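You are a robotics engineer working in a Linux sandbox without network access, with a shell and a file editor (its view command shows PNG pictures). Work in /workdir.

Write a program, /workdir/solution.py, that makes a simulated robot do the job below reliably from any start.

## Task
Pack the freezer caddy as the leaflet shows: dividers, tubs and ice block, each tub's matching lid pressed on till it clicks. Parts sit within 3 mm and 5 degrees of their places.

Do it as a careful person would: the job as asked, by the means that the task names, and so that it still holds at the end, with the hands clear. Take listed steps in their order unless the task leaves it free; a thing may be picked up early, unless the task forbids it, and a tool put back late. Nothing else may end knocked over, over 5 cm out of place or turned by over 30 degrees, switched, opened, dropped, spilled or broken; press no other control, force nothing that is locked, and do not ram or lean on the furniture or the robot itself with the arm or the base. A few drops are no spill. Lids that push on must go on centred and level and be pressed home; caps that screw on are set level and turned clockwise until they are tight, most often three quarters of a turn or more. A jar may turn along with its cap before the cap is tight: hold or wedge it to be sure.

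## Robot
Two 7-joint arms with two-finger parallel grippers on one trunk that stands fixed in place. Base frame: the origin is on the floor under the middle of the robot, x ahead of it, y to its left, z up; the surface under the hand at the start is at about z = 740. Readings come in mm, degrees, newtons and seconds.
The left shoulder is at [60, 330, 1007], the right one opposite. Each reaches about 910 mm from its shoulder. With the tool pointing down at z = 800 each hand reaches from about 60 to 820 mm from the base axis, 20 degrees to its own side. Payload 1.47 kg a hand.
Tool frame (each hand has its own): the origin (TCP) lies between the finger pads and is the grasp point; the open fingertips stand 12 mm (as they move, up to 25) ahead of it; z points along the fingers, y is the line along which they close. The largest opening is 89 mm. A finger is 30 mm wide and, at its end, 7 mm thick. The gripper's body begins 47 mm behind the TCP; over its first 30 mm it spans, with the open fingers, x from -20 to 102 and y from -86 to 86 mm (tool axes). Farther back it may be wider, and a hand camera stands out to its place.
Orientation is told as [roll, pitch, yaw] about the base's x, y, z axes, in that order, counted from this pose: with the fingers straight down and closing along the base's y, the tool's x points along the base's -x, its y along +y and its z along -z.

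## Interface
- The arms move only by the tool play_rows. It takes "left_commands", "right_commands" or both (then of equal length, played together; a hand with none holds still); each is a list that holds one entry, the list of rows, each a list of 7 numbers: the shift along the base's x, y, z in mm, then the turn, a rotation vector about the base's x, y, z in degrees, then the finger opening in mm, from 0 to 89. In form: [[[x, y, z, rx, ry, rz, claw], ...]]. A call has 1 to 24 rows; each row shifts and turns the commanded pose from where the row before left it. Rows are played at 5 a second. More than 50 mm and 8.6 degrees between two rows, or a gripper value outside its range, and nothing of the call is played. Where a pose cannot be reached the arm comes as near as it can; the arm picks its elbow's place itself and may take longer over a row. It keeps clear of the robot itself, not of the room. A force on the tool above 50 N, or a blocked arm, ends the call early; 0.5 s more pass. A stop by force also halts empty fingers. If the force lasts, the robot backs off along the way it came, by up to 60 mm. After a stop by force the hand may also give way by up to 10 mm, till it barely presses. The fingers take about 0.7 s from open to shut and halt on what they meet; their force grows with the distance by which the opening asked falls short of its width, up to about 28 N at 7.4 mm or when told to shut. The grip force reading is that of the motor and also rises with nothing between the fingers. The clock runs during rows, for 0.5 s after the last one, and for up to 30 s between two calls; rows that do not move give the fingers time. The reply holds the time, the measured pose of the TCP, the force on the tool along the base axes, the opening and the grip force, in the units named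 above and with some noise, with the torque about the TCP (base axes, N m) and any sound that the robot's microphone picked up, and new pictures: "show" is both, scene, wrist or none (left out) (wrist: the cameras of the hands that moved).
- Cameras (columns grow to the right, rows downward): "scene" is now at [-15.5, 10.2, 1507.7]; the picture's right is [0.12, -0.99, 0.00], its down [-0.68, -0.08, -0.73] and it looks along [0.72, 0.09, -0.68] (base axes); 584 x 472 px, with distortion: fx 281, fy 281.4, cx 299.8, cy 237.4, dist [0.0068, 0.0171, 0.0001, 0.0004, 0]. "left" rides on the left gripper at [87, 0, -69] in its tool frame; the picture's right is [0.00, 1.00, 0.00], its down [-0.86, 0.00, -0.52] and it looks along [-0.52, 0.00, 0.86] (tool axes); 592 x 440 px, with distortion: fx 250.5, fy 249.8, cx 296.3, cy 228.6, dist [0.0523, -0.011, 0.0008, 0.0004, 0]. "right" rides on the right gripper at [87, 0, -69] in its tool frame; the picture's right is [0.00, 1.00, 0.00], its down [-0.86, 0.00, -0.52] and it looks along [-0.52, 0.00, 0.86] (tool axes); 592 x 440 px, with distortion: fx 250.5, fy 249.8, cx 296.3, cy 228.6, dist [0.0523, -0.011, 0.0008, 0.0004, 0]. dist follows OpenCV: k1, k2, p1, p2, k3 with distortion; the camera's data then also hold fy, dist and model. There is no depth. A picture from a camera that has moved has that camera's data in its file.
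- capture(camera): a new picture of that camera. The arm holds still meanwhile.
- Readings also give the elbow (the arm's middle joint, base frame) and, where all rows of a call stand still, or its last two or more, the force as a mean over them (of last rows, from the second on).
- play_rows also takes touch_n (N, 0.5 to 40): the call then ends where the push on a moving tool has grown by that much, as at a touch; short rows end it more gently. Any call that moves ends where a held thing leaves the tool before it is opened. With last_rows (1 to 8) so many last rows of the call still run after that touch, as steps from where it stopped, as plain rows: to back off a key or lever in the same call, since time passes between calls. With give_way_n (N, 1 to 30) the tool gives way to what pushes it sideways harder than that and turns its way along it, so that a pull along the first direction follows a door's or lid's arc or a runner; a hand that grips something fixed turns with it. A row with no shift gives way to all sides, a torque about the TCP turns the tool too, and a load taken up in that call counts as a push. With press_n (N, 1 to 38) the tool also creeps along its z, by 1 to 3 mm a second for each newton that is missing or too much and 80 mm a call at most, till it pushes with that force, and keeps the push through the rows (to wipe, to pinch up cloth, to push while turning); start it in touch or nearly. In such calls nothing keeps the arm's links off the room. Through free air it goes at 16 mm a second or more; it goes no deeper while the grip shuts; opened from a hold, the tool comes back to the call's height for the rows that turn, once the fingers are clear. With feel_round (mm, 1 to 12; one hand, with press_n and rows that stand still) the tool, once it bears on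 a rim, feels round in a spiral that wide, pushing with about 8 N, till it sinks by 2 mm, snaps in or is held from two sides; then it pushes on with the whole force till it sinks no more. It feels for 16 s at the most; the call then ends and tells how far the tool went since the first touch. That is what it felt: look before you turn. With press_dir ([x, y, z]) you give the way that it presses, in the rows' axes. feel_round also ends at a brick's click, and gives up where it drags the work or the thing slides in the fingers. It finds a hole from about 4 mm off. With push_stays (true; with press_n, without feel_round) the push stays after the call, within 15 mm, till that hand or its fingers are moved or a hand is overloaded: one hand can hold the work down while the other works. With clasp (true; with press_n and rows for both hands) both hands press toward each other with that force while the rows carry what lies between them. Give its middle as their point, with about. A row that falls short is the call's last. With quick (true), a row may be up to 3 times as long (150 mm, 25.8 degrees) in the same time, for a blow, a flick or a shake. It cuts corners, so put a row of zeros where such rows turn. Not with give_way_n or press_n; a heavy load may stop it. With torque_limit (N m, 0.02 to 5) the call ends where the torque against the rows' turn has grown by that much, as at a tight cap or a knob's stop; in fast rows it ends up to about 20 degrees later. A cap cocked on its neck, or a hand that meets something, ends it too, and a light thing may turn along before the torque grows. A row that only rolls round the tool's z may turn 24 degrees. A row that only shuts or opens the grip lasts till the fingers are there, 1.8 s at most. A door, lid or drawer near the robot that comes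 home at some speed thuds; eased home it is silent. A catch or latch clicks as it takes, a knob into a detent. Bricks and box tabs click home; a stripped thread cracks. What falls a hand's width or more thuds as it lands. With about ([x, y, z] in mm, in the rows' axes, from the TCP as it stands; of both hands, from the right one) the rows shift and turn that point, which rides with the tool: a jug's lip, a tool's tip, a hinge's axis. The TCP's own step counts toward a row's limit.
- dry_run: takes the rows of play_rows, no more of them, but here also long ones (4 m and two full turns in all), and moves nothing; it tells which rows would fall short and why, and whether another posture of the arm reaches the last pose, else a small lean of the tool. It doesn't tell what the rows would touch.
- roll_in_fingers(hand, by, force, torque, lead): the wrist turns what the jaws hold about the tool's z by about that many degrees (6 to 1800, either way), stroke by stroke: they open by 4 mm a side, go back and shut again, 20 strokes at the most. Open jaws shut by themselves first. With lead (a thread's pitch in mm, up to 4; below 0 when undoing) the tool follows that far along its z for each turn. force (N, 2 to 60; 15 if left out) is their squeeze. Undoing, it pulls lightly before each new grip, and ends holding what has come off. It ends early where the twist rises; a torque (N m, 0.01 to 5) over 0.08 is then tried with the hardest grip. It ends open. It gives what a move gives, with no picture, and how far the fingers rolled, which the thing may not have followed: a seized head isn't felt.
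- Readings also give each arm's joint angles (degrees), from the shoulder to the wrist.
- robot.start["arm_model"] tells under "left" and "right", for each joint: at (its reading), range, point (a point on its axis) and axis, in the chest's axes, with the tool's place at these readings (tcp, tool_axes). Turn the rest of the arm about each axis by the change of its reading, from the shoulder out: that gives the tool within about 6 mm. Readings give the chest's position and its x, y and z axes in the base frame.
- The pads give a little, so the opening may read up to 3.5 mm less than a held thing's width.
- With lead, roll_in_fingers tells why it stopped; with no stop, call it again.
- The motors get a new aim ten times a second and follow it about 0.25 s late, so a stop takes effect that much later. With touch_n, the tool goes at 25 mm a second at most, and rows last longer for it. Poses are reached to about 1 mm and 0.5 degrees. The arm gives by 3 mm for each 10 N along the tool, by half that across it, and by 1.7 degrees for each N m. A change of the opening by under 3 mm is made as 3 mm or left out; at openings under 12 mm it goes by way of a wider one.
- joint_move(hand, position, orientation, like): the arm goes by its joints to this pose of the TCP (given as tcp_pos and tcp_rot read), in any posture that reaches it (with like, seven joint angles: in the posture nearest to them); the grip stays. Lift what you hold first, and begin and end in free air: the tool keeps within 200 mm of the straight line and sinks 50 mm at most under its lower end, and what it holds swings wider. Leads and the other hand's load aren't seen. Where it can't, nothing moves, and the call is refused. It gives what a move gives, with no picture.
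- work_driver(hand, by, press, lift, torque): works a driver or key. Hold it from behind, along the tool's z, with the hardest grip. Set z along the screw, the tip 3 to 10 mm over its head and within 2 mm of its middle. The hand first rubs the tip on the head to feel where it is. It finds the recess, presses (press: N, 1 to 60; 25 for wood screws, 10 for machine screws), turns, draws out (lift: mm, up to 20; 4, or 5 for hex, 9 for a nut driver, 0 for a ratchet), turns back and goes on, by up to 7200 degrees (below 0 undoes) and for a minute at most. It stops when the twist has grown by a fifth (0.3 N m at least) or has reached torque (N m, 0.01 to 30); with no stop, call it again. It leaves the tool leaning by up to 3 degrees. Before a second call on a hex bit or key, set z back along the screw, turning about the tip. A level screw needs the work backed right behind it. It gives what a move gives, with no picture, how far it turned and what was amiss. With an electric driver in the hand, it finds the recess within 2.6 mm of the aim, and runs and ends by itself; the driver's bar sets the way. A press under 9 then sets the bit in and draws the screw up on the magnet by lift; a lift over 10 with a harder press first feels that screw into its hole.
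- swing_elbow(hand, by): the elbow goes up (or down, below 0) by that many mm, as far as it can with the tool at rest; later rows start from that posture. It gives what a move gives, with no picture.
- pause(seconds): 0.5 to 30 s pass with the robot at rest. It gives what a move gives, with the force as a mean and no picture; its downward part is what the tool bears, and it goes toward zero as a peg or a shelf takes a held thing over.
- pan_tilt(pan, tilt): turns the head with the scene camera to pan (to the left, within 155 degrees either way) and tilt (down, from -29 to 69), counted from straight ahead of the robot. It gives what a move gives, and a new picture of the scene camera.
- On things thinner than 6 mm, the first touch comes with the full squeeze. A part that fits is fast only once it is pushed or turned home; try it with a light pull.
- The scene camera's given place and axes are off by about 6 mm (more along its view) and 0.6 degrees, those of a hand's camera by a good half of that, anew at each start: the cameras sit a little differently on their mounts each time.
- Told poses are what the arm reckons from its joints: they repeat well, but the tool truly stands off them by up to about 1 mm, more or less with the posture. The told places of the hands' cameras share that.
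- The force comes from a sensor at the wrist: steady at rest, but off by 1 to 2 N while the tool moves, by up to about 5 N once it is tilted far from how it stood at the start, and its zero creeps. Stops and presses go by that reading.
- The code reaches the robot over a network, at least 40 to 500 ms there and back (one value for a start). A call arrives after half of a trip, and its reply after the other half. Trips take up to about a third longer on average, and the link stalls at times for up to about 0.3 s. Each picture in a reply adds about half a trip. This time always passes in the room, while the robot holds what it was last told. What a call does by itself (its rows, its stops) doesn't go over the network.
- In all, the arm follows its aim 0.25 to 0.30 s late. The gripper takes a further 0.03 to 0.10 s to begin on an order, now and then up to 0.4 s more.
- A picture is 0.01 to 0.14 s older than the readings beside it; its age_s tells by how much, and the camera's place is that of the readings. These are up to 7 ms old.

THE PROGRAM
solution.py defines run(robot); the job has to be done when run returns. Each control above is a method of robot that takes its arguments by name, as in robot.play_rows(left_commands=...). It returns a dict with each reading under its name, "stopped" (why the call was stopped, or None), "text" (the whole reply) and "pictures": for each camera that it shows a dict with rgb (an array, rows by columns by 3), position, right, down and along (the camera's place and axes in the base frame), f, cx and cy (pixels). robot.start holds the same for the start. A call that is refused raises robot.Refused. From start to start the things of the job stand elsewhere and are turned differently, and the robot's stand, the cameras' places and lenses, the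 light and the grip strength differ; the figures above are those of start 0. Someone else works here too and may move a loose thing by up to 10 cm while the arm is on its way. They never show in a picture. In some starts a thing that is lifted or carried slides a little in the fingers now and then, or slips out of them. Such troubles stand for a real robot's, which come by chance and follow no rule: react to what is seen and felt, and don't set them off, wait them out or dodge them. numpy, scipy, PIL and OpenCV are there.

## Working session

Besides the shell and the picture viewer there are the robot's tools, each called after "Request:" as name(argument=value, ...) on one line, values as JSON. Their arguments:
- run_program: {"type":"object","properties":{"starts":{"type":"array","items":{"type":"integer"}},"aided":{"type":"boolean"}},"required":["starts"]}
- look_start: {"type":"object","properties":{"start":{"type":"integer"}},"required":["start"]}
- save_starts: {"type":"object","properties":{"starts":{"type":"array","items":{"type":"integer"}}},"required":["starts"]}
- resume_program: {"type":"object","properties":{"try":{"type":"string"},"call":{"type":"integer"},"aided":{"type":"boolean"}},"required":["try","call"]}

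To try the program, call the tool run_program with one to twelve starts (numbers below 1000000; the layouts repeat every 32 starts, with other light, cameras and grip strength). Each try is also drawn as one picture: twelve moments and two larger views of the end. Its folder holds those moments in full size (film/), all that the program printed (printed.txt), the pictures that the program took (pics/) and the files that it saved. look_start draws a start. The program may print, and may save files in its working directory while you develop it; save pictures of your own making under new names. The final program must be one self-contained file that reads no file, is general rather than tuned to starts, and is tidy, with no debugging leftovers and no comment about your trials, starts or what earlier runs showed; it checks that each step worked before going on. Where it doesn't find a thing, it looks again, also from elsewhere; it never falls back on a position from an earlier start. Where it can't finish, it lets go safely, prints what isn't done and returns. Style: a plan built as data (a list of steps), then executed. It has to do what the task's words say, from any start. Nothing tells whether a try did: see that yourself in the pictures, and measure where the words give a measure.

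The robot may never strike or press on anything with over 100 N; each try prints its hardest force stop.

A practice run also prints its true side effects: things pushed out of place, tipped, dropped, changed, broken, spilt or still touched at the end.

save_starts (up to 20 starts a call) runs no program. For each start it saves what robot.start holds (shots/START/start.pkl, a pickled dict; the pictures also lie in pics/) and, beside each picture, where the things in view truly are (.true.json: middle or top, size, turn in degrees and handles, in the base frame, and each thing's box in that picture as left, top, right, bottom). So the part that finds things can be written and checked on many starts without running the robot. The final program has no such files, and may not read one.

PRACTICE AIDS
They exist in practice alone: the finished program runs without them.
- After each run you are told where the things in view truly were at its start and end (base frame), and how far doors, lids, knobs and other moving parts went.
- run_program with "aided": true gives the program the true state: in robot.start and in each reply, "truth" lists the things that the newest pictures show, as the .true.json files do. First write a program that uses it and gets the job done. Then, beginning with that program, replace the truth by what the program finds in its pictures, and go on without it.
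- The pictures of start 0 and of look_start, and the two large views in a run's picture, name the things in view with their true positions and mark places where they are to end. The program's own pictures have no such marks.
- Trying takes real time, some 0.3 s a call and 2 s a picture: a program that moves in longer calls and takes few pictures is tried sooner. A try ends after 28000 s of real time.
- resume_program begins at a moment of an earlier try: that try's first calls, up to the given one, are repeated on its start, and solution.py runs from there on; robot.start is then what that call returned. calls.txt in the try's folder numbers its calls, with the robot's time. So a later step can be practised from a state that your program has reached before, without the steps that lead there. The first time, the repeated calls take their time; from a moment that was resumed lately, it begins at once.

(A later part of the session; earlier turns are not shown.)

Request:
run_program(starts=[161,180,181,182,183,184,185,186,187,188,189,190])

```text
start 161: the program ran to its end; ended at 843 s after 514 calls; force stops 0; side effects: none; picture: runs/041_start161/film.png
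truly, at the start (base frame, mm): freezer caddy middle [567.0, -40.0, 758.0], turned -83.0 degrees; long divider middle [791.0, -43.0, 762.0], turned -91.0 degrees; short divider middle [719.0, 35.0, 762.0], turned -91.0 degrees; short divider middle [718.0, -121.0, 762.0], turned -91.0 degrees; short divider middle [754.0, -121.0, 762.0], turned -91.0 degrees; frozen tomato tub middle [685.0, 267.0, 772.0], turned -92.0 degrees; frozen tomato tub middle [574.0, 364.0, 772.0], turned -90.0 degrees; frozen tomato tub middle [760.0, 181.0, 772.0], turned -90.0 degrees; frozen broth tub middle [574.0, 273.0, 772.0], turned -90.0 degrees; frozen spinach tub middle [667.0, 182.0, 772.0], turned -90.0 degrees; frozen spinach tub middle [664.0, 371.0, 772.0], turned 104.0 degrees; frozen broth tub middle [777.0, 281.0, 772.0], turned 59.0 degrees; ice block middle [574.0, 182.0, 776.0], turned -90.0 degrees; tub lid middle [534.0, -488.0, 750.0], turned -91.0 degrees; tub lid middle [713.0, -336.0, 750.0], turned -173.0 degrees; tub lid middle [726.0, -468.0, 750.0], turned 138.0 degrees
truly, at the end (base frame, mm): freezer caddy middle [568.0, -41.0, 758.0], turned -83.0 degrees; long divider middle [568.0, -41.0, 762.0], turned -83.0 degrees; short divider middle [568.0, -41.0, 762.0], turned 7.0 degrees; short divider middle [560.0, 29.0, 762.0], turned -173.0 degrees; short divider middle [576.0, -110.0, 762.0], turned -173.0 degrees; frozen tomato tub middle [592.0, 68.0, 772.0], turned -115.0 degrees; frozen tomato tub middle [608.0, -71.0, 772.0], turned 151.0 degrees; frozen tomato tub middle [601.0, -2.0, 772.0], turned 166.0 degrees; frozen broth tub middle [537.0, -80.0, 772.0], turned -123.0 degrees; frozen spinach tub middle [530.0, -10.0, 772.0], turned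 -114.0 degrees; frozen spinach tub middle [519.0, 60.0, 772.0], turned 65.0 degrees; frozen broth tub middle [616.0, -143.0, 772.0], turned 26.0 degrees; ice block middle [546.0, -150.0, 776.0], turned -83.0 degrees; tub lid middle [608.0, -71.0, 798.0], turned -76.0 degrees; tub lid middle [592.0, 68.0, 798.0], turned -121.0 degrees; tub lid middle [601.0, -2.0, 798.0], turned -139.0 degrees
The caddy is packed.

start 180: the program ran to its end; ended at 1484 s after 768 calls; force stops 0; side effects: none; picture: runs/041_start180/film.png
truly, at the start (base frame, mm): freezer caddy middle [612.0, 9.0, 758.0], turned -92.0 degrees; long divider middle [796.0, 0.0, 762.0], turned -90.0 degrees; short divider middle [724.0, 78.0, 762.0], turned -90.0 degrees; short divider middle [724.0, -78.0, 762.0], turned -90.0 degrees; short divider middle [760.0, -78.0, 762.0], turned -90.0 degrees; frozen tomato tub middle [657.0, 325.0, 772.0], turned -87.0 degrees; frozen tomato tub middle [559.0, 410.0, 772.0], turned -87.0 degrees; frozen tomato tub middle [750.0, 343.0, 772.0], turned 108.0 degrees; frozen broth tub middle [541.0, 328.0, 772.0], turned -9.0 degrees; frozen spinach tub middle [663.0, 234.0, 772.0], turned -87.0 degrees; frozen spinach tub middle [745.0, 421.0, 772.0], turned -87.0 degrees; frozen broth tub middle [652.0, 416.0, 772.0], turned -87.0 degrees; ice block middle [570.0, 228.0, 776.0], turned -87.0 degrees; tub lid middle [577.0, -436.0, 750.0], turned -74.0 degrees; tub lid middle [625.0, -300.0, 750.0], turned -114.0 degrees; tub lid middle [725.0, -318.0, 750.0], turned -83.0 degrees
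truly, at the end (base frame, mm): freezer caddy middle [615.0, 10.0, 758.0], turned -91.0 degrees; long divider middle [616.0, 10.0, 762.0], turned -91.0 degrees; short divider middle [617.0, 80.0, 762.0], turned -1.0 degrees; short divider middle [615.0, 10.0, 762.0], turned 179.0 degrees; short divider middle [614.0, -60.0, 762.0], turned 179.0 degrees; frozen tomato tub middle [654.0, 114.0, 772.0], turned -117.0 degrees; frozen tomato tub middle [652.0, 44.0, 772.0], turned 2.0 degrees; frozen broth tub middle [578.0, -23.0, 772.0], turned -44.0 degrees; frozen spinach tub middle [581.0, 48.0, 772.0], turned -11.0 degrees; frozen spinach tub middle [582.0, 117.0, 772.0], turned -134.0 degrees; frozen broth tub middle [649.0, -97.0, 772.0], turned -143.0 degrees; ice block middle [578.0, -96.0, 776.0], turned -91.0 degrees; tub lid middle [651.0, -26.0, 798.0], turned 60.0 degrees; tub lid middle [652.0, 44.0, 799.0], turned -71.0 degrees; tub lid middle [654.0, 114.0, 798.0], turned -44.0 degrees; tub lid middle [578.0, -23.0, 798.0], turned 66.0 degrees
Trouble with the yellow lid at 106, 36 mm from the caddy's middle: the yellow lid is not where it was
Trouble with the spinach tub at -106, -36 mm from the caddy's middle: the left arm was stopped in row 4 (left hand): the held thing left the tool; the commanded pose is now the measured one
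Trouble with the spinach tub at -35, -36 mm from the caddy's middle: the left arm was stopped in row 5 (left hand): the held thing left the tool; the commanded pose is now the measured one
Trouble with the ice block at 106, -36 mm from the caddy's middle: the left arm was stopped in row 11 (left hand): the held thing left the tool; the commanded pose is now the measured one
Trouble with the ice block at 106, -36 mm from the caddy's middle: the right arm was stopped in row 10 (right hand): the held thing left the tool; the commanded pose is now the measured one
The caddy is packed.

start 181: the program ran to its end; ended at 947 s after 523 calls; force stops 0; side effects: none; picture: runs/041_start181/film.png
truly, at the start (base frame, mm): freezer caddy middle [530.0, 89.0, 758.0], turned 27.0 degrees; long divider middle [796.0, 100.0, 762.0], turned -90.0 degrees; short divider middle [724.0, 178.0, 762.0], turned -90.0 degrees; short divider middle [724.0, 22.0, 762.0], turned -90.0 degrees; short divider middle [760.0, 22.0, 762.0], turned -90.0 degrees; frozen tomato tub middle [654.0, 430.0, 772.0], turned -90.0 degrees; frozen tomato tub middle [564.0, 538.0, 772.0], turned -69.0 degrees; frozen tomato tub middle [761.0, 360.0, 772.0], turned -20.0 degrees; frozen broth tub middle [547.0, 420.0, 772.0], turned 37.0 degrees; frozen spinach tub middle [653.0, 339.0, 772.0], turned -90.0 degrees; frozen spinach tub middle [771.0, 471.0, 772.0], turned -42.0 degrees; frozen broth tub middle [682.0, 534.0, 772.0], turned 115.0 degrees; ice block middle [560.0, 340.0, 776.0], turned -90.0 degrees; tub lid middle [553.0, -335.0, 750.0], turned -88.0 degrees; tub lid middle [640.0, -151.0, 750.0], turned -88.0 degrees; tub lid middle [749.0, -203.0, 750.0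], turned 62.0 degrees
truly, at the end (base frame, mm): freezer caddy middle [530.0, 88.0, 758.0], turned 27.0 degrees; long divider middle [530.0, 88.0, 762.0], turned 27.0 degrees; short divider middle [593.0, 120.0, 762.0], turned -63.0 degrees; short divider middle [530.0, 88.0, 762.0], turned -63.0 degrees; short divider middle [467.0, 57.0, 762.0], turned -63.0 degrees; frozen tomato tub middle [641.0, 103.0, 772.0], turned 166.0 degrees; frozen tomato tub middle [516.0, 40.0, 772.0], turned -33.0 degrees; frozen tomato tub middle [577.0, 71.0, 772.0], turned 36.0 degrees; frozen broth tub middle [482.0, 105.0, 772.0], turned -17.0 degrees; frozen spinach tub middle [609.0, 168.0, 772.0], turned 166.0 degrees; frozen spinach tub middle [546.0, 136.0, 772.0], turned -76.0 degrees; frozen broth tub middle [451.0, 9.0, 772.0], turned 157.0 degrees; ice block middle [420.0, 72.0, 776.0], turned -153.0 degrees; tub lid middle [516.0, 40.0, 798.0], turned -142.0 degrees; tub lid middle [577.0, 71.0, 798.0], turned -127.0 degrees; tub lid middle [641.0, 103.0, 798.0], turned 93.0 degrees
The caddy is packed.

start 182: the program ran to its end; ended at 836 s after 536 calls; force stops 0; side effects: none; picture: runs/041_start182/film.png
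truly, at the start (base frame, mm): freezer caddy middle [546.0, 106.0, 758.0], turned -89.0 degrees; long divider middle [743.0, 114.0, 762.0], turned -89.0 degrees; short divider middle [670.0, 191.0, 762.0], turned -89.0 degrees; short divider middle [672.0, 35.0, 762.0], turned -89.0 degrees; short divider middle [708.0, 36.0, 762.0], turned -89.0 degrees; frozen tomato tub middle [696.0, 425.0, 772.0], turned 111.0 degrees; frozen tomato tub middle [514.0, 508.0, 772.0], turned -87.0 degrees; frozen tomato tub middle [724.0, 322.0, 772.0], turned -83.0 degrees; frozen broth tub middle [519.0, 417.0, 772.0], turned -87.0 degrees; frozen spinach tub middle [614.0, 384.0, 772.0], turned -153.0 degrees; frozen spinach tub middle [723.0, 516.0, 772.0], turned -58.0 degrees; frozen broth tub middle [607.0, 513.0, 772.0], turned -87.0 degrees; ice block middle [524.0, 327.0, 776.0], turned -87.0 degrees; tub lid middle [489.0, -305.0, 750.0], turned -95.0 degrees; tub lid middle [594.0, -196.0, 750.0], turned -173.0 degrees; tub lid middle [682.0, -232.0, 750.0], turned -95.0 degrees
truly, at the end (base frame, mm): freezer caddy middle [547.0, 105.0, 758.0], turned -89.0 degrees; long divider middle [548.0, 104.0, 762.0], turned -89.0 degrees; short divider middle [549.0, 35.0, 762.0], turned 1.0 degrees; short divider middle [546.0, 175.0, 762.0], turned 1.0 degrees; short divider middle [547.0, 105.0, 762.0], turned 1.0 degrees; frozen tomato tub middle [582.0, 212.0, 772.0], turned 74.0 degrees; frozen tomato tub middle [586.0, 70.0, 772.0], turned 138.0 degrees; frozen tomato tub middle [583.0, 141.0, 772.0], turned 164.0 degrees; frozen broth tub middle [513.0, 70.0, 772.0], turned -131.0 degrees; frozen spinach tub middle [509.0, 210.0, 772.0], turned 163.0 degrees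; frozen spinach tub middle [511.0, 140.0, 772.0], turned -107.0 degrees; frozen broth tub middle [586.0, -1.0, 772.0], turned 135.0 degrees; ice block middle [515.0, -2.0, 776.0], turned -89.0 degrees; tub lid middle [586.0, 70.0, 798.0], turned -84.0 degrees; tub lid middle [582.0, 212.0, 798.0], turned -177.0 degrees; tub lid middle [583.0, 141.0, 798.0], turned -53.0 degrees
The caddy is packed.

start 183: the program ran to its end; ended at 248 s after 105 calls; force stops 0; side effects: fz long is still touched; picture: runs/041_start183/film.png
truly, at the start (base frame, mm): freezer caddy middle [535.0, -41.0, 758.0], turned 3.0 degrees; long divider middle [796.0, 0.0, 762.0], turned -90.0 degrees; short divider middle [724.0, 78.0, 762.0], turned -90.0 degrees; short divider middle [724.0, -78.0, 762.0], turned -90.0 degrees; short divider middle [760.0, -78.0, 762.0], turned -90.0 degrees; frozen tomato tub middle [660.0, 326.0, 772.0], turned -86.0 degrees; frozen tomato tub middle [537.0, 417.0, 772.0], turned -154.0 degrees; frozen tomato tub middle [759.0, 336.0, 772.0], turned -160.0 degrees; frozen broth tub middle [571.0, 308.0, 772.0], turned -88.0 degrees; frozen spinach tub middle [728.0, 228.0, 772.0], turned -81.0 degrees; frozen spinach tub middle [747.0, 423.0, 772.0], turned -86.0 degrees; frozen broth tub middle [655.0, 417.0, 772.0], turned -86.0 degrees; ice block middle [573.0, 229.0, 776.0], turned -86.0 degrees; tub lid middle [536.0, -433.0, 750.0], turned -92.0 degrees; tub lid middle [688.0, -257.0, 750.0], turned 27.0 degrees; tub lid middle [717.0, -389.0, 750.0], turned 7.0 degrees
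truly, at the end (base frame, mm): freezer caddy middle [535.0, -41.0, 758.0], turned 3.0 degrees; long divider middle [353.0, 247.0, 811.0], turned -45.0 degrees; short divider middle [722.0, 79.0, 762.0], turned -90.0 degrees; short divider middle [722.0, -77.0, 762.0], turned -90.0 degrees; short divider middle [758.0, -77.0, 762.0], turned -90.0 degrees; frozen tomato tub middle [660.0, 326.0, 772.0], turned -86.0 degrees; frozen tomato tub middle [537.0, 417.0, 772.0], turned -154.0 degrees; frozen tomato tub middle [759.0, 336.0, 772.0], turned -160.0 degrees; frozen broth tub middle [571.0, 308.0, 772.0], turned -88.0 degrees; frozen spinach tub middle [728.0, 228.0, 772.0], turned -81.0 degrees; frozen spinach tub middle [747.0, 423.0, 772.0], turned -86.0 degrees; frozen broth tub middle [655.0, 417.0, 772.0], turned -86.0 degrees; ice block middle [573.0, 229.0, 776.0], turned -86.0 degrees; tub lid middle [536.0, -433.0, 750.0], turned -92.0 degrees; tub lid middle [688.0, -257.0, 750.0], turned 27.0 degrees; tub lid middle [717.0, -389.0, 750.0], turned 7.0 degrees
r at 0, 0 mm from the caddy's middle: the left arm fell short by 15 mm and 0 degrees
Trouble with the long divider at 0, 0 mm from the caddy's middle: the left arm fell short by 15 mm and 0 degrees
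Trouble with the long divider at 0, 0 mm from the caddy's middle: the left arm fell short by 15 mm and 0 degrees
Trouble with the long divider at 0, 0 mm from the caddy's middle: the left arm fell short by 15 mm and 0 degrees
Trouble with the long divider at 0, 0 mm from the caddy's middle: the left arm fell short by 16 mm and 0 degrees
Trouble with the long divider at 0, 0 mm from the caddy's middle: the left arm fell short by 16 mm and 0 degrees
Trouble with the long divider at 0, 0 mm from the caddy's middle: the left arm fell short by 15 mm and 0 degrees
Stopped: the long divider at 0, 0 mm from the caddy's middle did not succeed
Not done: slot the long divider at 0, 0 mm from the caddy's middle; slot the short divider at -70, 0 mm from the caddy's middle; slot the short divider at 0, 0 mm from the caddy's middle; slot the short divider at 70, 0 mm from the caddy's middle; stand the tomato tub at -106, 36 mm from the caddy's middle; stand the tomato tub at -35, 36 mm from the caddy's middle; stand the tomato tub at 35, 36 mm from the caddy's middle; stand the broth tub at 106, 36 mm from the caddy's middle; cap the red lid at -106, 36 mm from the caddy's middle; cap the red lid at -35, 36 mm from the caddy's middle; cap the red lid at 35, 36 mm from the caddy's middle; cap the yellow lid at 106, 36 mm from the caddy's middle; stand the spinach tub at -106, -36 mm from the caddy's middle; stand the spinach tub at -35, -36 mm from the caddy's middle; stand the broth tub at 35, -36 mm from the caddy's middle; cap the green lid at -106, -36 mm from the caddy's middle; cap the green lid at -35, -36 mm from the caddy's middle; cap the yellow lid at 35, -36 mm from the caddy's middle; stand the ice block at 106, -36 mm from the caddy's middle; check the closed broth tub at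 106, 36 mm from the caddy's middle; check the ice block at 106, -36 mm from the caddy's middle; check the closed tomato tub at 35, 36 mm from the caddy's middle; check the closed broth tub at 35, -36 mm from the caddy's middle; check the closed tomato tub at -35, 36 mm from the caddy's middle; check the closed spinach tub at -35, -36 mm from the caddy's middle; check the closed tomato tub at -106, 36 mm from the caddy's middle; check the closed spinach tub at -106, -36 mm from the caddy's middle

start 184: the program ran to its end; ended at 1012 s after 532 calls; force stops 0; side effects: none; picture: runs/041_start184/film.png
truly, at the start (base frame, mm): freezer caddy middle [480.0, 39.0, 758.0], turned 0.0 degrees; long divider middle [730.0, 112.0, 762.0], turned -89.0 degrees; short divider middle [656.0, 188.0, 762.0], turned -89.0 degrees; short divider middle [660.0, 32.0, 762.0], turned -89.0 degrees; short divider middle [696.0, 33.0, 762.0], turned -89.0 degrees; frozen tomato tub middle [617.0, 364.0, 772.0], turned 81.0 degrees; frozen tomato tub middle [525.0, 502.0, 772.0], turned 129.0 degrees; frozen tomato tub middle [722.0, 330.0, 772.0], turned 115.0 degrees; frozen broth tub middle [528.0, 425.0, 772.0], turned -89.0 degrees; frozen spinach tub middle [701.0, 440.0, 772.0], turned -127.0 degrees; frozen spinach tub middle [712.0, 520.0, 772.0], turned -89.0 degrees; frozen broth tub middle [619.0, 518.0, 772.0], turned -89.0 degrees; ice block middle [530.0, 334.0, 776.0], turned -89.0 degrees; tub lid middle [599.0, -139.0, 750.0], turned -39.0 degrees; tub lid middle [709.0, -153.0, 750.0], turned -80.0 degrees; tub lid middle [693.0, -275.0, 750.0], turned 85.0 degrees
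truly, at the end (base frame, mm): freezer caddy middle [479.0, 37.0, 758.0], turned 0.0 degrees; long divider middle [479.0, 37.0, 762.0], turned 0.0 degrees; short divider middle [409.0, 38.0, 762.0], turned -90.0 degrees; short divider middle [550.0, 37.0, 762.0], turned -90.0 degrees; short divider middle [479.0, 37.0, 762.0], turned -90.0 degrees; frozen tomato tub middle [514.0, 1.0, 772.0], turned 106.0 degrees; frozen tomato tub middle [445.0, 2.0, 772.0], turned 133.0 degrees; frozen tomato tub middle [586.0, 0.0, 772.0], turned 145.0 degrees; frozen broth tub middle [444.0, 73.0, 772.0], turned -140.0 degrees; frozen spinach tub middle [515.0, 72.0, 772.0], turned -175.0 degrees; frozen spinach tub middle [585.0, 72.0, 772.0], turned 131.0 degrees; frozen broth tub middle [374.0, 2.0, 772.0], turned -68.0 degrees; ice block middle [375.0, 74.0, 776.0], turned -90.0 degrees; tub lid middle [514.0, 1.0, 798.0], turned -79.0 degrees; tub lid middle [445.0, 2.0, 798.0], turned -76.0 degrees; tub lid middle [586.0, 0.0, 798.0], turned 109.0 degrees
The caddy is packed.

start 185: the program ran to its end; ended at 884 s after 563 calls; force stops 0; side effects: none; picture: runs/041_start185/film.png
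truly, at the start (base frame, mm): freezer caddy middle [541.0, -57.0, 758.0], turned -93.0 degrees; long divider middle [737.0, -55.0, 762.0], turned -91.0 degrees; short divider middle [667.0, 24.0, 762.0], turned -91.0 degrees; short divider middle [664.0, -131.0, 762.0], turned -91.0 degrees; short divider middle [700.0, -132.0, 762.0], turned -91.0 degrees; frozen tomato tub middle [607.0, 256.0, 772.0], turned -91.0 degrees; frozen tomato tub middle [515.0, 348.0, 772.0], turned -91.0 degrees; frozen tomato tub middle [691.0, 230.0, 772.0], turned 101.0 degrees; frozen broth tub middle [514.0, 257.0, 772.0], turned -91.0 degrees; frozen spinach tub middle [605.0, 165.0, 772.0], turned -91.0 degrees; frozen spinach tub middle [701.0, 345.0, 772.0], turned -91.0 degrees; frozen broth tub middle [602.0, 363.0, 772.0], turned 10.0 degrees; ice block middle [512.0, 166.0, 776.0], turned -91.0 degrees; tub lid middle [492.0, -488.0, 750.0], turned -3.0 degrees; tub lid middle [721.0, -302.0, 750.0], turned 154.0 degrees; tub lid middle [679.0, -447.0, 750.0], turned 168.0 degrees
truly, at the end (base frame, mm): freezer caddy middle [543.0, -56.0, 758.0], turned -93.0 degrees; long divider middle [543.0, -56.0, 762.0], turned -93.0 degrees; short divider middle [547.0, 14.0, 762.0], turned -3.0 degrees; short divider middle [540.0, -125.0, 762.0], turned 177.0 degrees; short divider middle [543.0, -56.0, 762.0], turned 177.0 degrees; frozen tomato tub middle [581.0, -24.0, 772.0], turned 153.0 degrees; frozen tomato tub middle [578.0, -92.0, 772.0], turned 151.0 degrees; frozen tomato tub middle [586.0, 47.0, 772.0], turned 78.0 degrees; frozen broth tub middle [506.0, -88.0, 772.0], turned -124.0 degrees; frozen spinach tub middle [510.0, -18.0, 772.0], turned -110.0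 degrees; frozen spinach tub middle [514.0, 53.0, 772.0], turned -134.0 degrees; frozen broth tub middle [574.0, -165.0, 772.0], turned -3.0 degrees; ice block middle [501.0, -160.0, 776.0], turned -93.0 degrees; tub lid middle [578.0, -92.0, 798.0], turned 23.0 degrees; tub lid middle [581.0, -24.0, 798.0], turned -153.0 degrees; tub lid middle [586.0, 47.0, 798.0], turned -140.0 degrees
The caddy is packed.

start 186: the program ran to its end; ended at 1151 s after 652 calls; force stops 0; side effects: none; picture: runs/041_start186/film.png
truly, at the start (base frame, mm): freezer caddy middle [523.0, -5.0, 758.0], turned 93.0 degrees; long divider middle [787.0, 1.0, 762.0], turned -87.0 degrees; short divider middle [711.0, 76.0, 762.0], turned -87.0 degrees; short divider middle [719.0, -80.0, 762.0], turned -87.0 degrees; short divider middle [755.0, -78.0, 762.0], turned -87.0 degrees; frozen tomato tub middle [663.0, 331.0, 772.0], turned -93.0 degrees; frozen tomato tub middle [575.0, 426.0, 772.0], turned -93.0 degrees; frozen tomato tub middle [757.0, 261.0, 772.0], turned -38.0 degrees; frozen broth tub middle [571.0, 335.0, 772.0], turned -93.0 degrees; frozen spinach tub middle [670.0, 254.0, 772.0], turned -102.0 degrees; frozen spinach tub middle [781.0, 351.0, 772.0], turned -28.0 degrees; frozen broth tub middle [668.0, 421.0, 772.0], turned -93.0 degrees; ice block middle [564.0, 256.0, 776.0], turned -68.0 degrees; tub lid middle [567.0, -403.0, 750.0], turned -90.0 degrees; tub lid middle [660.0, -221.0, 750.0], turned -90.0 degrees; tub lid middle [755.0, -258.0, 750.0], turned 53.0 degrees
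truly, at the end (base frame, mm): freezer caddy middle [526.0, -5.0, 758.0], turned 93.0 degrees; long divider middle [526.0, -4.0, 762.0], turned -87.0 degrees; short divider middle [526.0, -5.0, 762.0], turned 3.0 degrees; short divider middle [522.0, 66.0, 762.0], turned -177.0 degrees; short divider middle [529.0, -74.0, 762.0], turned -177.0 degrees; frozen tomato tub middle [564.0, -38.0, 772.0], turned 121.0 degrees; frozen tomato tub middle [560.0, 32.0, 772.0], turned 140.0 degrees; frozen tomato tub middle [556.0, 102.0, 772.0], turned -60.0 degrees; frozen broth tub middle [492.0, -40.0, 772.0], turned -121.0 degrees; frozen spinach tub middle [486.0, 100.0, 772.0], turned -135.0 degrees; frozen spinach tub middle [489.0, 29.0, 772.0], turned -79.0 degrees; frozen broth tub middle [567.0, -108.0, 772.0], turned 141.0 degrees; ice block middle [496.0, -112.0, 776.0], turned -87.0 degrees; tub lid middle [564.0, -38.0, 798.0], turned -79.0 degrees; tub lid middle [556.0, 102.0, 798.0], turned -112.0 degrees; tub lid middle [560.0, 32.0, 798.0], turned 101.0 degrees
Trouble with the spinach tub at -35, -36 mm from the caddy's middle: the left arm was stopped in row 5 (left hand): the held thing left the tool; the commanded pose is now the measured one
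Trouble with the broth tub at 35, -36 mm from the caddy's middle: the left arm was stopped in row 5 (left hand): the held thing left the tool; the commanded pose is now the measured one
The caddy is packed.

start 187: the program ran to its end; ended at 1044 s after 611 calls; force stops 0; side effects: none; picture: runs/041_start187/film.png
truly, at the start (base frame, mm): freezer caddy middle [482.0, 4.0, 758.0], turned 14.0 degrees; long divider middle [746.0, 0.0, 762.0], turned -90.0 degrees; short divider middle [674.0, 78.0, 762.0], turned -90.0 degrees; short divider middle [674.0, -78.0, 762.0], turned -90.0 degrees; short divider middle [710.0, -78.0, 762.0], turned -90.0 degrees; frozen tomato tub middle [601.0, 334.0, 772.0], turned -95.0 degrees; frozen tomato tub middle [516.0, 432.0, 772.0], turned -95.0 degrees; frozen tomato tub middle [713.0, 285.0, 772.0], turned -102.0 degrees; frozen broth tub middle [508.0, 341.0, 772.0], turned -95.0 degrees; frozen spinach tub middle [640.0, 262.0, 772.0], turned 175.0 degrees; frozen spinach tub middle [719.0, 384.0, 772.0], turned 64.0 degrees; frozen broth tub middle [608.0, 424.0, 772.0], turned -95.0 degrees; ice block middle [501.0, 250.0, 776.0], turned -95.0 degrees; tub lid middle [524.0, -396.0, 750.0], turned -89.0 degrees; tub lid middle [679.0, -210.0, 750.0], turned 73.0 degrees; tub lid middle [709.0, -303.0, 750.0], turned -89.0 degrees
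truly, at the end (base frame, mm): freezer caddy middle [483.0, 4.0, 758.0], turned 14.0 degrees; long divider middle [483.0, 4.0, 762.0], turned 14.0 degrees; short divider middle [551.0, 20.0, 762.0], turned -76.0 degrees; short divider middle [415.0, -13.0, 762.0], turned -76.0 degrees; short divider middle [483.0, 4.0, 762.0], turned -76.0 degrees; frozen tomato tub middle [525.0, -22.0, 772.0], turned -83.0 degrees; frozen tomato tub middle [459.0, -39.0, 772.0], turned -71.0 degrees; frozen tomato tub middle [594.0, -8.0, 772.0], turned 155.0 degrees; frozen broth tub middle [389.0, -57.0, 772.0], turned -48.0 degrees; frozen spinach tub middle [579.0, 63.0, 772.0], turned 66.0 degrees; frozen spinach tub middle [509.0, 47.0, 772.0], turned 28.0 degrees; frozen broth tub middle [442.0, 31.0, 772.0], turned -142.0 degrees; ice block middle [372.0, 14.0, 776.0], turned -167.0 degrees; tub lid middle [459.0, -39.0, 798.0], turned -157.0 degrees; tub lid middle [525.0, -22.0, 798.0], turned 28.0 degrees; tub lid middle [594.0, -8.0, 798.0], turned -56.0 degrees
Trouble with the short divider at 70, 0 mm from the caddy's middle: the right arm was stopped in row 5 (right hand): the held thing left the tool; the commanded pose is now the measured one
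Trouble with the tomato tub at -35, 36 mm from the caddy's middle: the tomato tub is not where it was
The caddy is packed.

start 188: the program ran to its end; ended at 1154 s after 657 calls; force stops 0; side effects: none; picture: runs/041_start188/film.png
truly, at the start (base frame, mm): freezer caddy middle [546.0, -61.0, 758.0], turned -86.0 degrees; long divider middle [791.0, -36.0, 762.0], turned -92.0 degrees; short divider middle [721.0, 45.0, 762.0], turned -92.0 degrees; short divider middle [716.0, -111.0, 762.0], turned -92.0 degrees; short divider middle [752.0, -112.0, 762.0], turned -92.0 degrees; frozen tomato tub middle [707.0, 269.0, 772.0], turned 5.0 degrees; frozen tomato tub middle [581.0, 365.0, 772.0], turned 14.0 degrees; frozen tomato tub middle [745.0, 187.0, 772.0], turned -94.0 degrees; frozen broth tub middle [565.0, 290.0, 772.0], turned -94.0 degrees; frozen spinach tub middle [658.0, 176.0, 772.0], turned -148.0 degrees; frozen spinach tub middle [757.0, 369.0, 772.0], turned -94.0 degrees; frozen broth tub middle [664.0, 375.0, 772.0], turned -94.0 degrees; ice block middle [559.0, 199.0, 776.0], turned -94.0 degrees; tub lid middle [536.0, -455.0, 750.0], turned -90.0 degrees; tub lid middle [629.0, -274.0, 750.0], turned -90.0 degrees; tub lid middle [740.0, -289.0, 750.0], turned -88.0 degrees
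truly, at the end (base frame, mm): freezer caddy middle [548.0, -60.0, 758.0], turned -86.0 degrees; long divider middle [549.0, -60.0, 762.0], turned -86.0 degrees; short divider middle [549.0, -60.0, 762.0], turned 4.0 degrees; short divider middle [543.0, 10.0, 762.0], turned -176.0 degrees; short divider middle [554.0, -130.0, 762.0], turned 4.0 degrees; frozen tomato tub middle [577.0, 49.0, 772.0], turned -21.0 degrees; frozen tomato tub middle [588.0, -92.0, 772.0], turned -112.0 degrees; frozen tomato tub middle [582.0, -23.0, 772.0], turned 162.0 degrees; frozen broth tub middle [516.0, -98.0, 772.0], turned -134.0 degrees; frozen spinach tub middle [510.0, -28.0, 772.0], turned -170.0 degrees; frozen spinach tub middle [505.0, 43.0, 772.0], turned -134.0 degrees; frozen broth tub middle [593.0, -162.0, 772.0], turned -140.0 degrees; ice block middle [521.0, -169.0, 776.0], turned -86.0 degrees; tub lid middle [588.0, -92.0, 798.0], turned -81.0 degrees; tub lid middle [577.0, 49.0, 799.0], turned -119.0 degrees; tub lid middle [582.0, -23.0, 799.0], turned -39.0 degrees
Trouble with the short divider at 70, 0 mm from the caddy's middle: the right arm was stopped in row 8 (right hand): the held thing left the tool; the commanded pose is now the measured one
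Trouble with the short divider at 70, 0 mm from the caddy's middle: the right arm was stopped in row 15 (right hand): the held thing left the tool; the commanded pose is now the measured one
Trouble with the yellow lid at 35, -36 mm from the caddy's middle: the right arm was stopped in row 7 (right hand): the held thing left the tool; the commanded pose is now the measured one
The caddy is packed.

start 189: the program ran to its end; ended at 833 s after 529 calls; force stops 0; side effects: none; picture: runs/041_start189/film.png
truly, at the start (base frame, mm): freezer caddy middle [582.0, 29.0, 758.0], turned -92.0 degrees; long divider middle [779.0, 39.0, 762.0], turned -91.0 degrees; short divider middle [708.0, 118.0, 762.0], turned -91.0 degrees; short divider middle [705.0, -38.0, 762.0], turned -91.0 degrees; short divider middle [741.0, -39.0, 762.0], turned -91.0 degrees; frozen tomato tub middle [685.0, 363.0, 772.0], turned 76.0 degrees; frozen tomato tub middle [588.0, 432.0, 772.0], turned 89.0 degrees; frozen tomato tub middle [777.0, 294.0, 772.0], turned -83.0 degrees; frozen broth tub middle [567.0, 362.0, 772.0], turned -90.0 degrees; frozen spinach tub middle [660.0, 271.0, 772.0], turned -90.0 degrees; frozen spinach tub middle [771.0, 386.0, 772.0], turned 172.0 degrees; frozen broth tub middle [660.0, 453.0, 772.0], turned -90.0 degrees; ice block middle [567.0, 271.0, 776.0], turned -90.0 degrees; tub lid middle [770.0, -178.0, 750.0], turned -170.0 degrees; tub lid middle [660.0, -185.0, 750.0], turned -91.0 degrees; tub lid middle [757.0, -265.0, 750.0], turned -81.0 degrees
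truly, at the end (base frame, mm): freezer caddy middle [586.0, 28.0, 758.0], turned -93.0 degrees; long divider middle [586.0, 28.0, 762.0], turned -93.0 degrees; short divider middle [589.0, 97.0, 762.0], turned -3.0 degrees; short divider middle [586.0, 28.0, 762.0], turned 177.0 degrees; short divider middle [583.0, -42.0, 762.0], turned 177.0 degrees; frozen tomato tub middle [623.0, 60.0, 772.0], turned -51.0 degrees; frozen tomato tub middle [620.0, -10.0, 772.0], turned -54.0 degrees; frozen tomato tub middle [627.0, 132.0, 772.0], turned -112.0 degrees; frozen broth tub middle [549.0, -6.0, 772.0], turned -133.0 degrees; frozen spinach tub middle [556.0, 135.0, 772.0], turned -128.0 degrees; frozen spinach tub middle [552.0, 63.0, 772.0], turned 135.0 degrees; frozen broth tub middle [617.0, -81.0, 772.0], turned 135.0 degrees; ice block middle [545.0, -77.0, 776.0], turned -92.0 degrees; tub lid middle [620.0, -10.0, 798.0], turned -79.0 degrees; tub lid middle [623.0, 60.0, 799.0], turned -113.0 degrees; tub lid middle [627.0, 132.0, 798.0], turned -48.0 degrees
The caddy is packed.

start 190: the program ran to its end; ended at 3080 s after 1516 calls; force stops 0; side effects: none; picture: runs/041_start190/film.png
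truly, at the start (base frame, mm): freezer caddy middle [518.0, 155.0, 758.0], turned -101.0 degrees; long divider middle [731.0, 145.0, 762.0], turned -88.0 degrees; short divider middle [655.0, 220.0, 762.0], turned -88.0 degrees; short divider middle [662.0, 64.0, 762.0], turned -88.0 degrees; short divider middle [698.0, 66.0, 762.0], turned -88.0 degrees; frozen tomato tub middle [610.0, 462.0, 772.0], turned -90.0 degrees; frozen tomato tub middle [517.0, 553.0, 772.0], turned -90.0 degrees; frozen tomato tub middle [604.0, 378.0, 772.0], turned 112.0 degrees; frozen broth tub middle [517.0, 462.0, 772.0], turned -90.0 degrees; frozen spinach tub middle [716.0, 456.0, 772.0], turned 46.0 degrees; frozen spinach tub middle [703.0, 553.0, 772.0], turned -90.0 degrees; frozen broth tub middle [610.0, 553.0, 772.0], turned -90.0 degrees; ice block middle [517.0, 371.0, 776.0], turned -90.0 degrees; tub lid middle [491.0, -267.0, 750.0], turned -100.0 degrees; tub lid middle [684.0, -266.0, 750.0], turned 23.0 degrees; tub lid middle [702.0, -136.0, 750.0], turned -8.0 degrees
truly, at the end (base frame, mm): freezer caddy middle [520.0, 154.0, 758.0], turned -101.0 degrees; long divider middle [520.0, 154.0, 762.0], turned -101.0 degrees; short divider middle [507.0, 85.0, 762.0], turned -11.0 degrees; short divider middle [534.0, 222.0, 762.0], turned -11.0 degrees; short divider middle [520.0, 154.0, 762.0], turned -11.0 degrees; frozen tomato tub middle [575.0, 250.0, 772.0], turned -144.0 degrees; frozen tomato tub middle [550.0, 112.0, 772.0], turned 119.0 degrees; frozen tomato tub middle [562.0, 181.0, 772.0], turned 61.0 degrees; frozen broth tub middle [535.0, 42.0, 772.0], turned 129.0 degrees; frozen spinach tub middle [492.0, 194.0, 772.0], turned -40.0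 degrees; frozen spinach tub middle [504.0, 264.0, 772.0], turned -161.0 degrees; frozen broth tub middle [537.0, 434.0, 769.0], turned 107.0 degrees; ice block middle [517.0, 371.0, 776.0], turned -90.0 degrees; tub lid middle [550.0, 112.0, 798.0], turned 19.0 degrees; tub lid middle [562.0, 181.0, 798.0], turned 66.0 degrees; tub lid middle [575.0, 250.0, 798.0], turned 71.0 degrees
Trouble with the broth tub at 106, 36 mm from the caddy's middle: the broth tub is not where it was
Trouble with the broth tub at 106, 36 mm from the caddy's middle: the left arm was stopped in row 5 (left hand): the held thing left the tool; the commanded pose is now the measured one
Trouble with the spinach tub at -35, -36 mm from the caddy's middle: the left arm was stopped in row 6 (left hand): the held thing left the tool; the commanded pose is now the measured one
Trouble with the broth tub at 35, -36 mm from the caddy's middle: the left arm was stopped in row 4 (left hand): the held thing left the tool; the commanded pose is now the measured one
Trouble with the broth tub at 35, -36 mm from the caddy's middle: no broth tub was found
Trouble with the broth tub at 35, -36 mm from the caddy's middle: no broth tub was found
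Trouble with the broth tub at 35, -36 mm from the caddy's middle: no broth tub was found
Trouble with the broth tub at 35, -36 mm from the caddy's middle: no broth tub was found
Trouble with the broth tub at 35, -36 mm from the caddy's middle: no broth tub was found
Trouble with the broth tub at 35, -36 mm from the caddy's middle: no broth tub was found
Trouble with the broth tub at 35, -36 mm from the caddy's middle: no broth tub was found
Stopped: the broth tub at 35, -36 mm from the caddy's middle did not succeed
Not done: stand the broth tub at 35, -36 mm from the caddy's middle; cap the green lid at -106, -36 mm from the caddy's middle; cap the green lid at -35, -36 mm from the caddy's middle; cap the yellow lid at 35, -36 mm from the caddy's middle; stand the ice block at 106, -36 mm from the caddy's middle; check the closed broth tub at 106, 36 mm from the caddy's middle; check the ice block at 106, -36 mm from the caddy's middle; check the closed tomato tub at 35, 36 mm from the caddy's middle; check the closed broth tub at 35, -36 mm from the caddy's middle; check the closed tomato tub at -35, 36 mm from the caddy's middle; check the closed spinach tub at -35, -36 mm from the caddy's middle; check the closed tomato tub at -106, 36 mm from the caddy's middle; check the closed spinach tub at -106, -36 mm from the caddy's middle
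```

```bash
cd /workdir && cat runs/041_start183/printed.txt | cut -c1-200 | head -30; tail -60 runs/041_start183/calls.txt | cut -c1-220
```

```text
Trouble with the long divider at 0, 0 mm from the caddy's middle: the long divider does not lie in the fingers as it should
Trouble with the long divider at 0, 0 mm from the caddy's middle: the left arm fell short by 15 mm and 0 degrees
Trouble with the long divider at 0, 0 mm from the caddy's middle: the left arm fell short by 15 mm and 0 degrees
Trouble with the long divider at 0, 0 mm from the caddy's middle: the left arm fell short by 15 mm and 0 degrees
Trouble with the long divider at 0, 0 mm from the caddy's middle: the left arm fell short by 15 mm and 0 degrees
Trouble with the long divider at 0, 0 mm from the caddy's middle: the left arm fell short by 16 mm and 0 degrees
Trouble with the long divider at 0, 0 mm from the caddy's middle: the left arm fell short by 16 mm and 0 degrees
Trouble with the long divider at 0, 0 mm from the caddy's middle: the left arm fell short by 15 mm and 0 degrees
Stopped: the long divider at 0, 0 mm from the caddy's middle did not succeed
Not done: slot the long divider at 0, 0 mm from the caddy's middle; slot the short divider at -70, 0 mm from the caddy's middle; slot the short divider at 0, 0 mm from the caddy's middle; slot the sho
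46 102.7 s capture
47 106.2 s play_rows
48 106.6 s capture
49 116.7 s play_rows
50 119.7 s play_rows
51 120.1 s capture
52 122.6 s play_rows
53 123.0 s capture
54 125.5 s play_rows
55 125.9 s capture
56 128.5 s play_rows
57 128.9 s capture
58 132.8 s play_rows
59 135.8 s play_rows
60 136.2 s capture
61 138.8 s play_rows
62 139.2 s capture
63 141.7 s play_rows
64 142.1 s capture
65 144.6 s play_rows
66 145.0 s capture
67 163.6 s play_rows
68 168.3 s play_rows
69 168.7 s capture
70 170.6 s play_rows
71 173.1 s play_rows
72 173.5 s capture
73 175.5 s play_rows
74 177.2 s play_rows
75 179.1 s play_rows
76 183.1 s play_rows
77 184.7 s swing_elbow
78 185.1 s capture
79 189.8 s play_rows
80 191.5 s swing_elbow
81 193.2 s play_rows
82 196.0 s play_rows
83 197.9 s swing_elbow
84 200.0 s play_rows
85 202.8 s play_rows
86 204.7 s swing_elbow
87 206.8 s play_rows
88 209.5 s play_rows
89 211.4 s swing_elbow
90 213.5 s play_rows
91 216.3 s play_rows
92 218.2 s swing_elbow
93 220.4 s play_rows
94 223.2 s play_rows
95 225.2 s swing_elbow
96 227.3 s play_rows
97 229.9 s play_rows
98 231.8 s swing_elbow
99 234.0 s play_rows
100 236.8 s play_rows
101 238.7 s swing_elbow
102 240.8 s play_rows
103 243.6 s play_rows
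104 245.5 s swing_elbow
105 247.6 s play_rows
```

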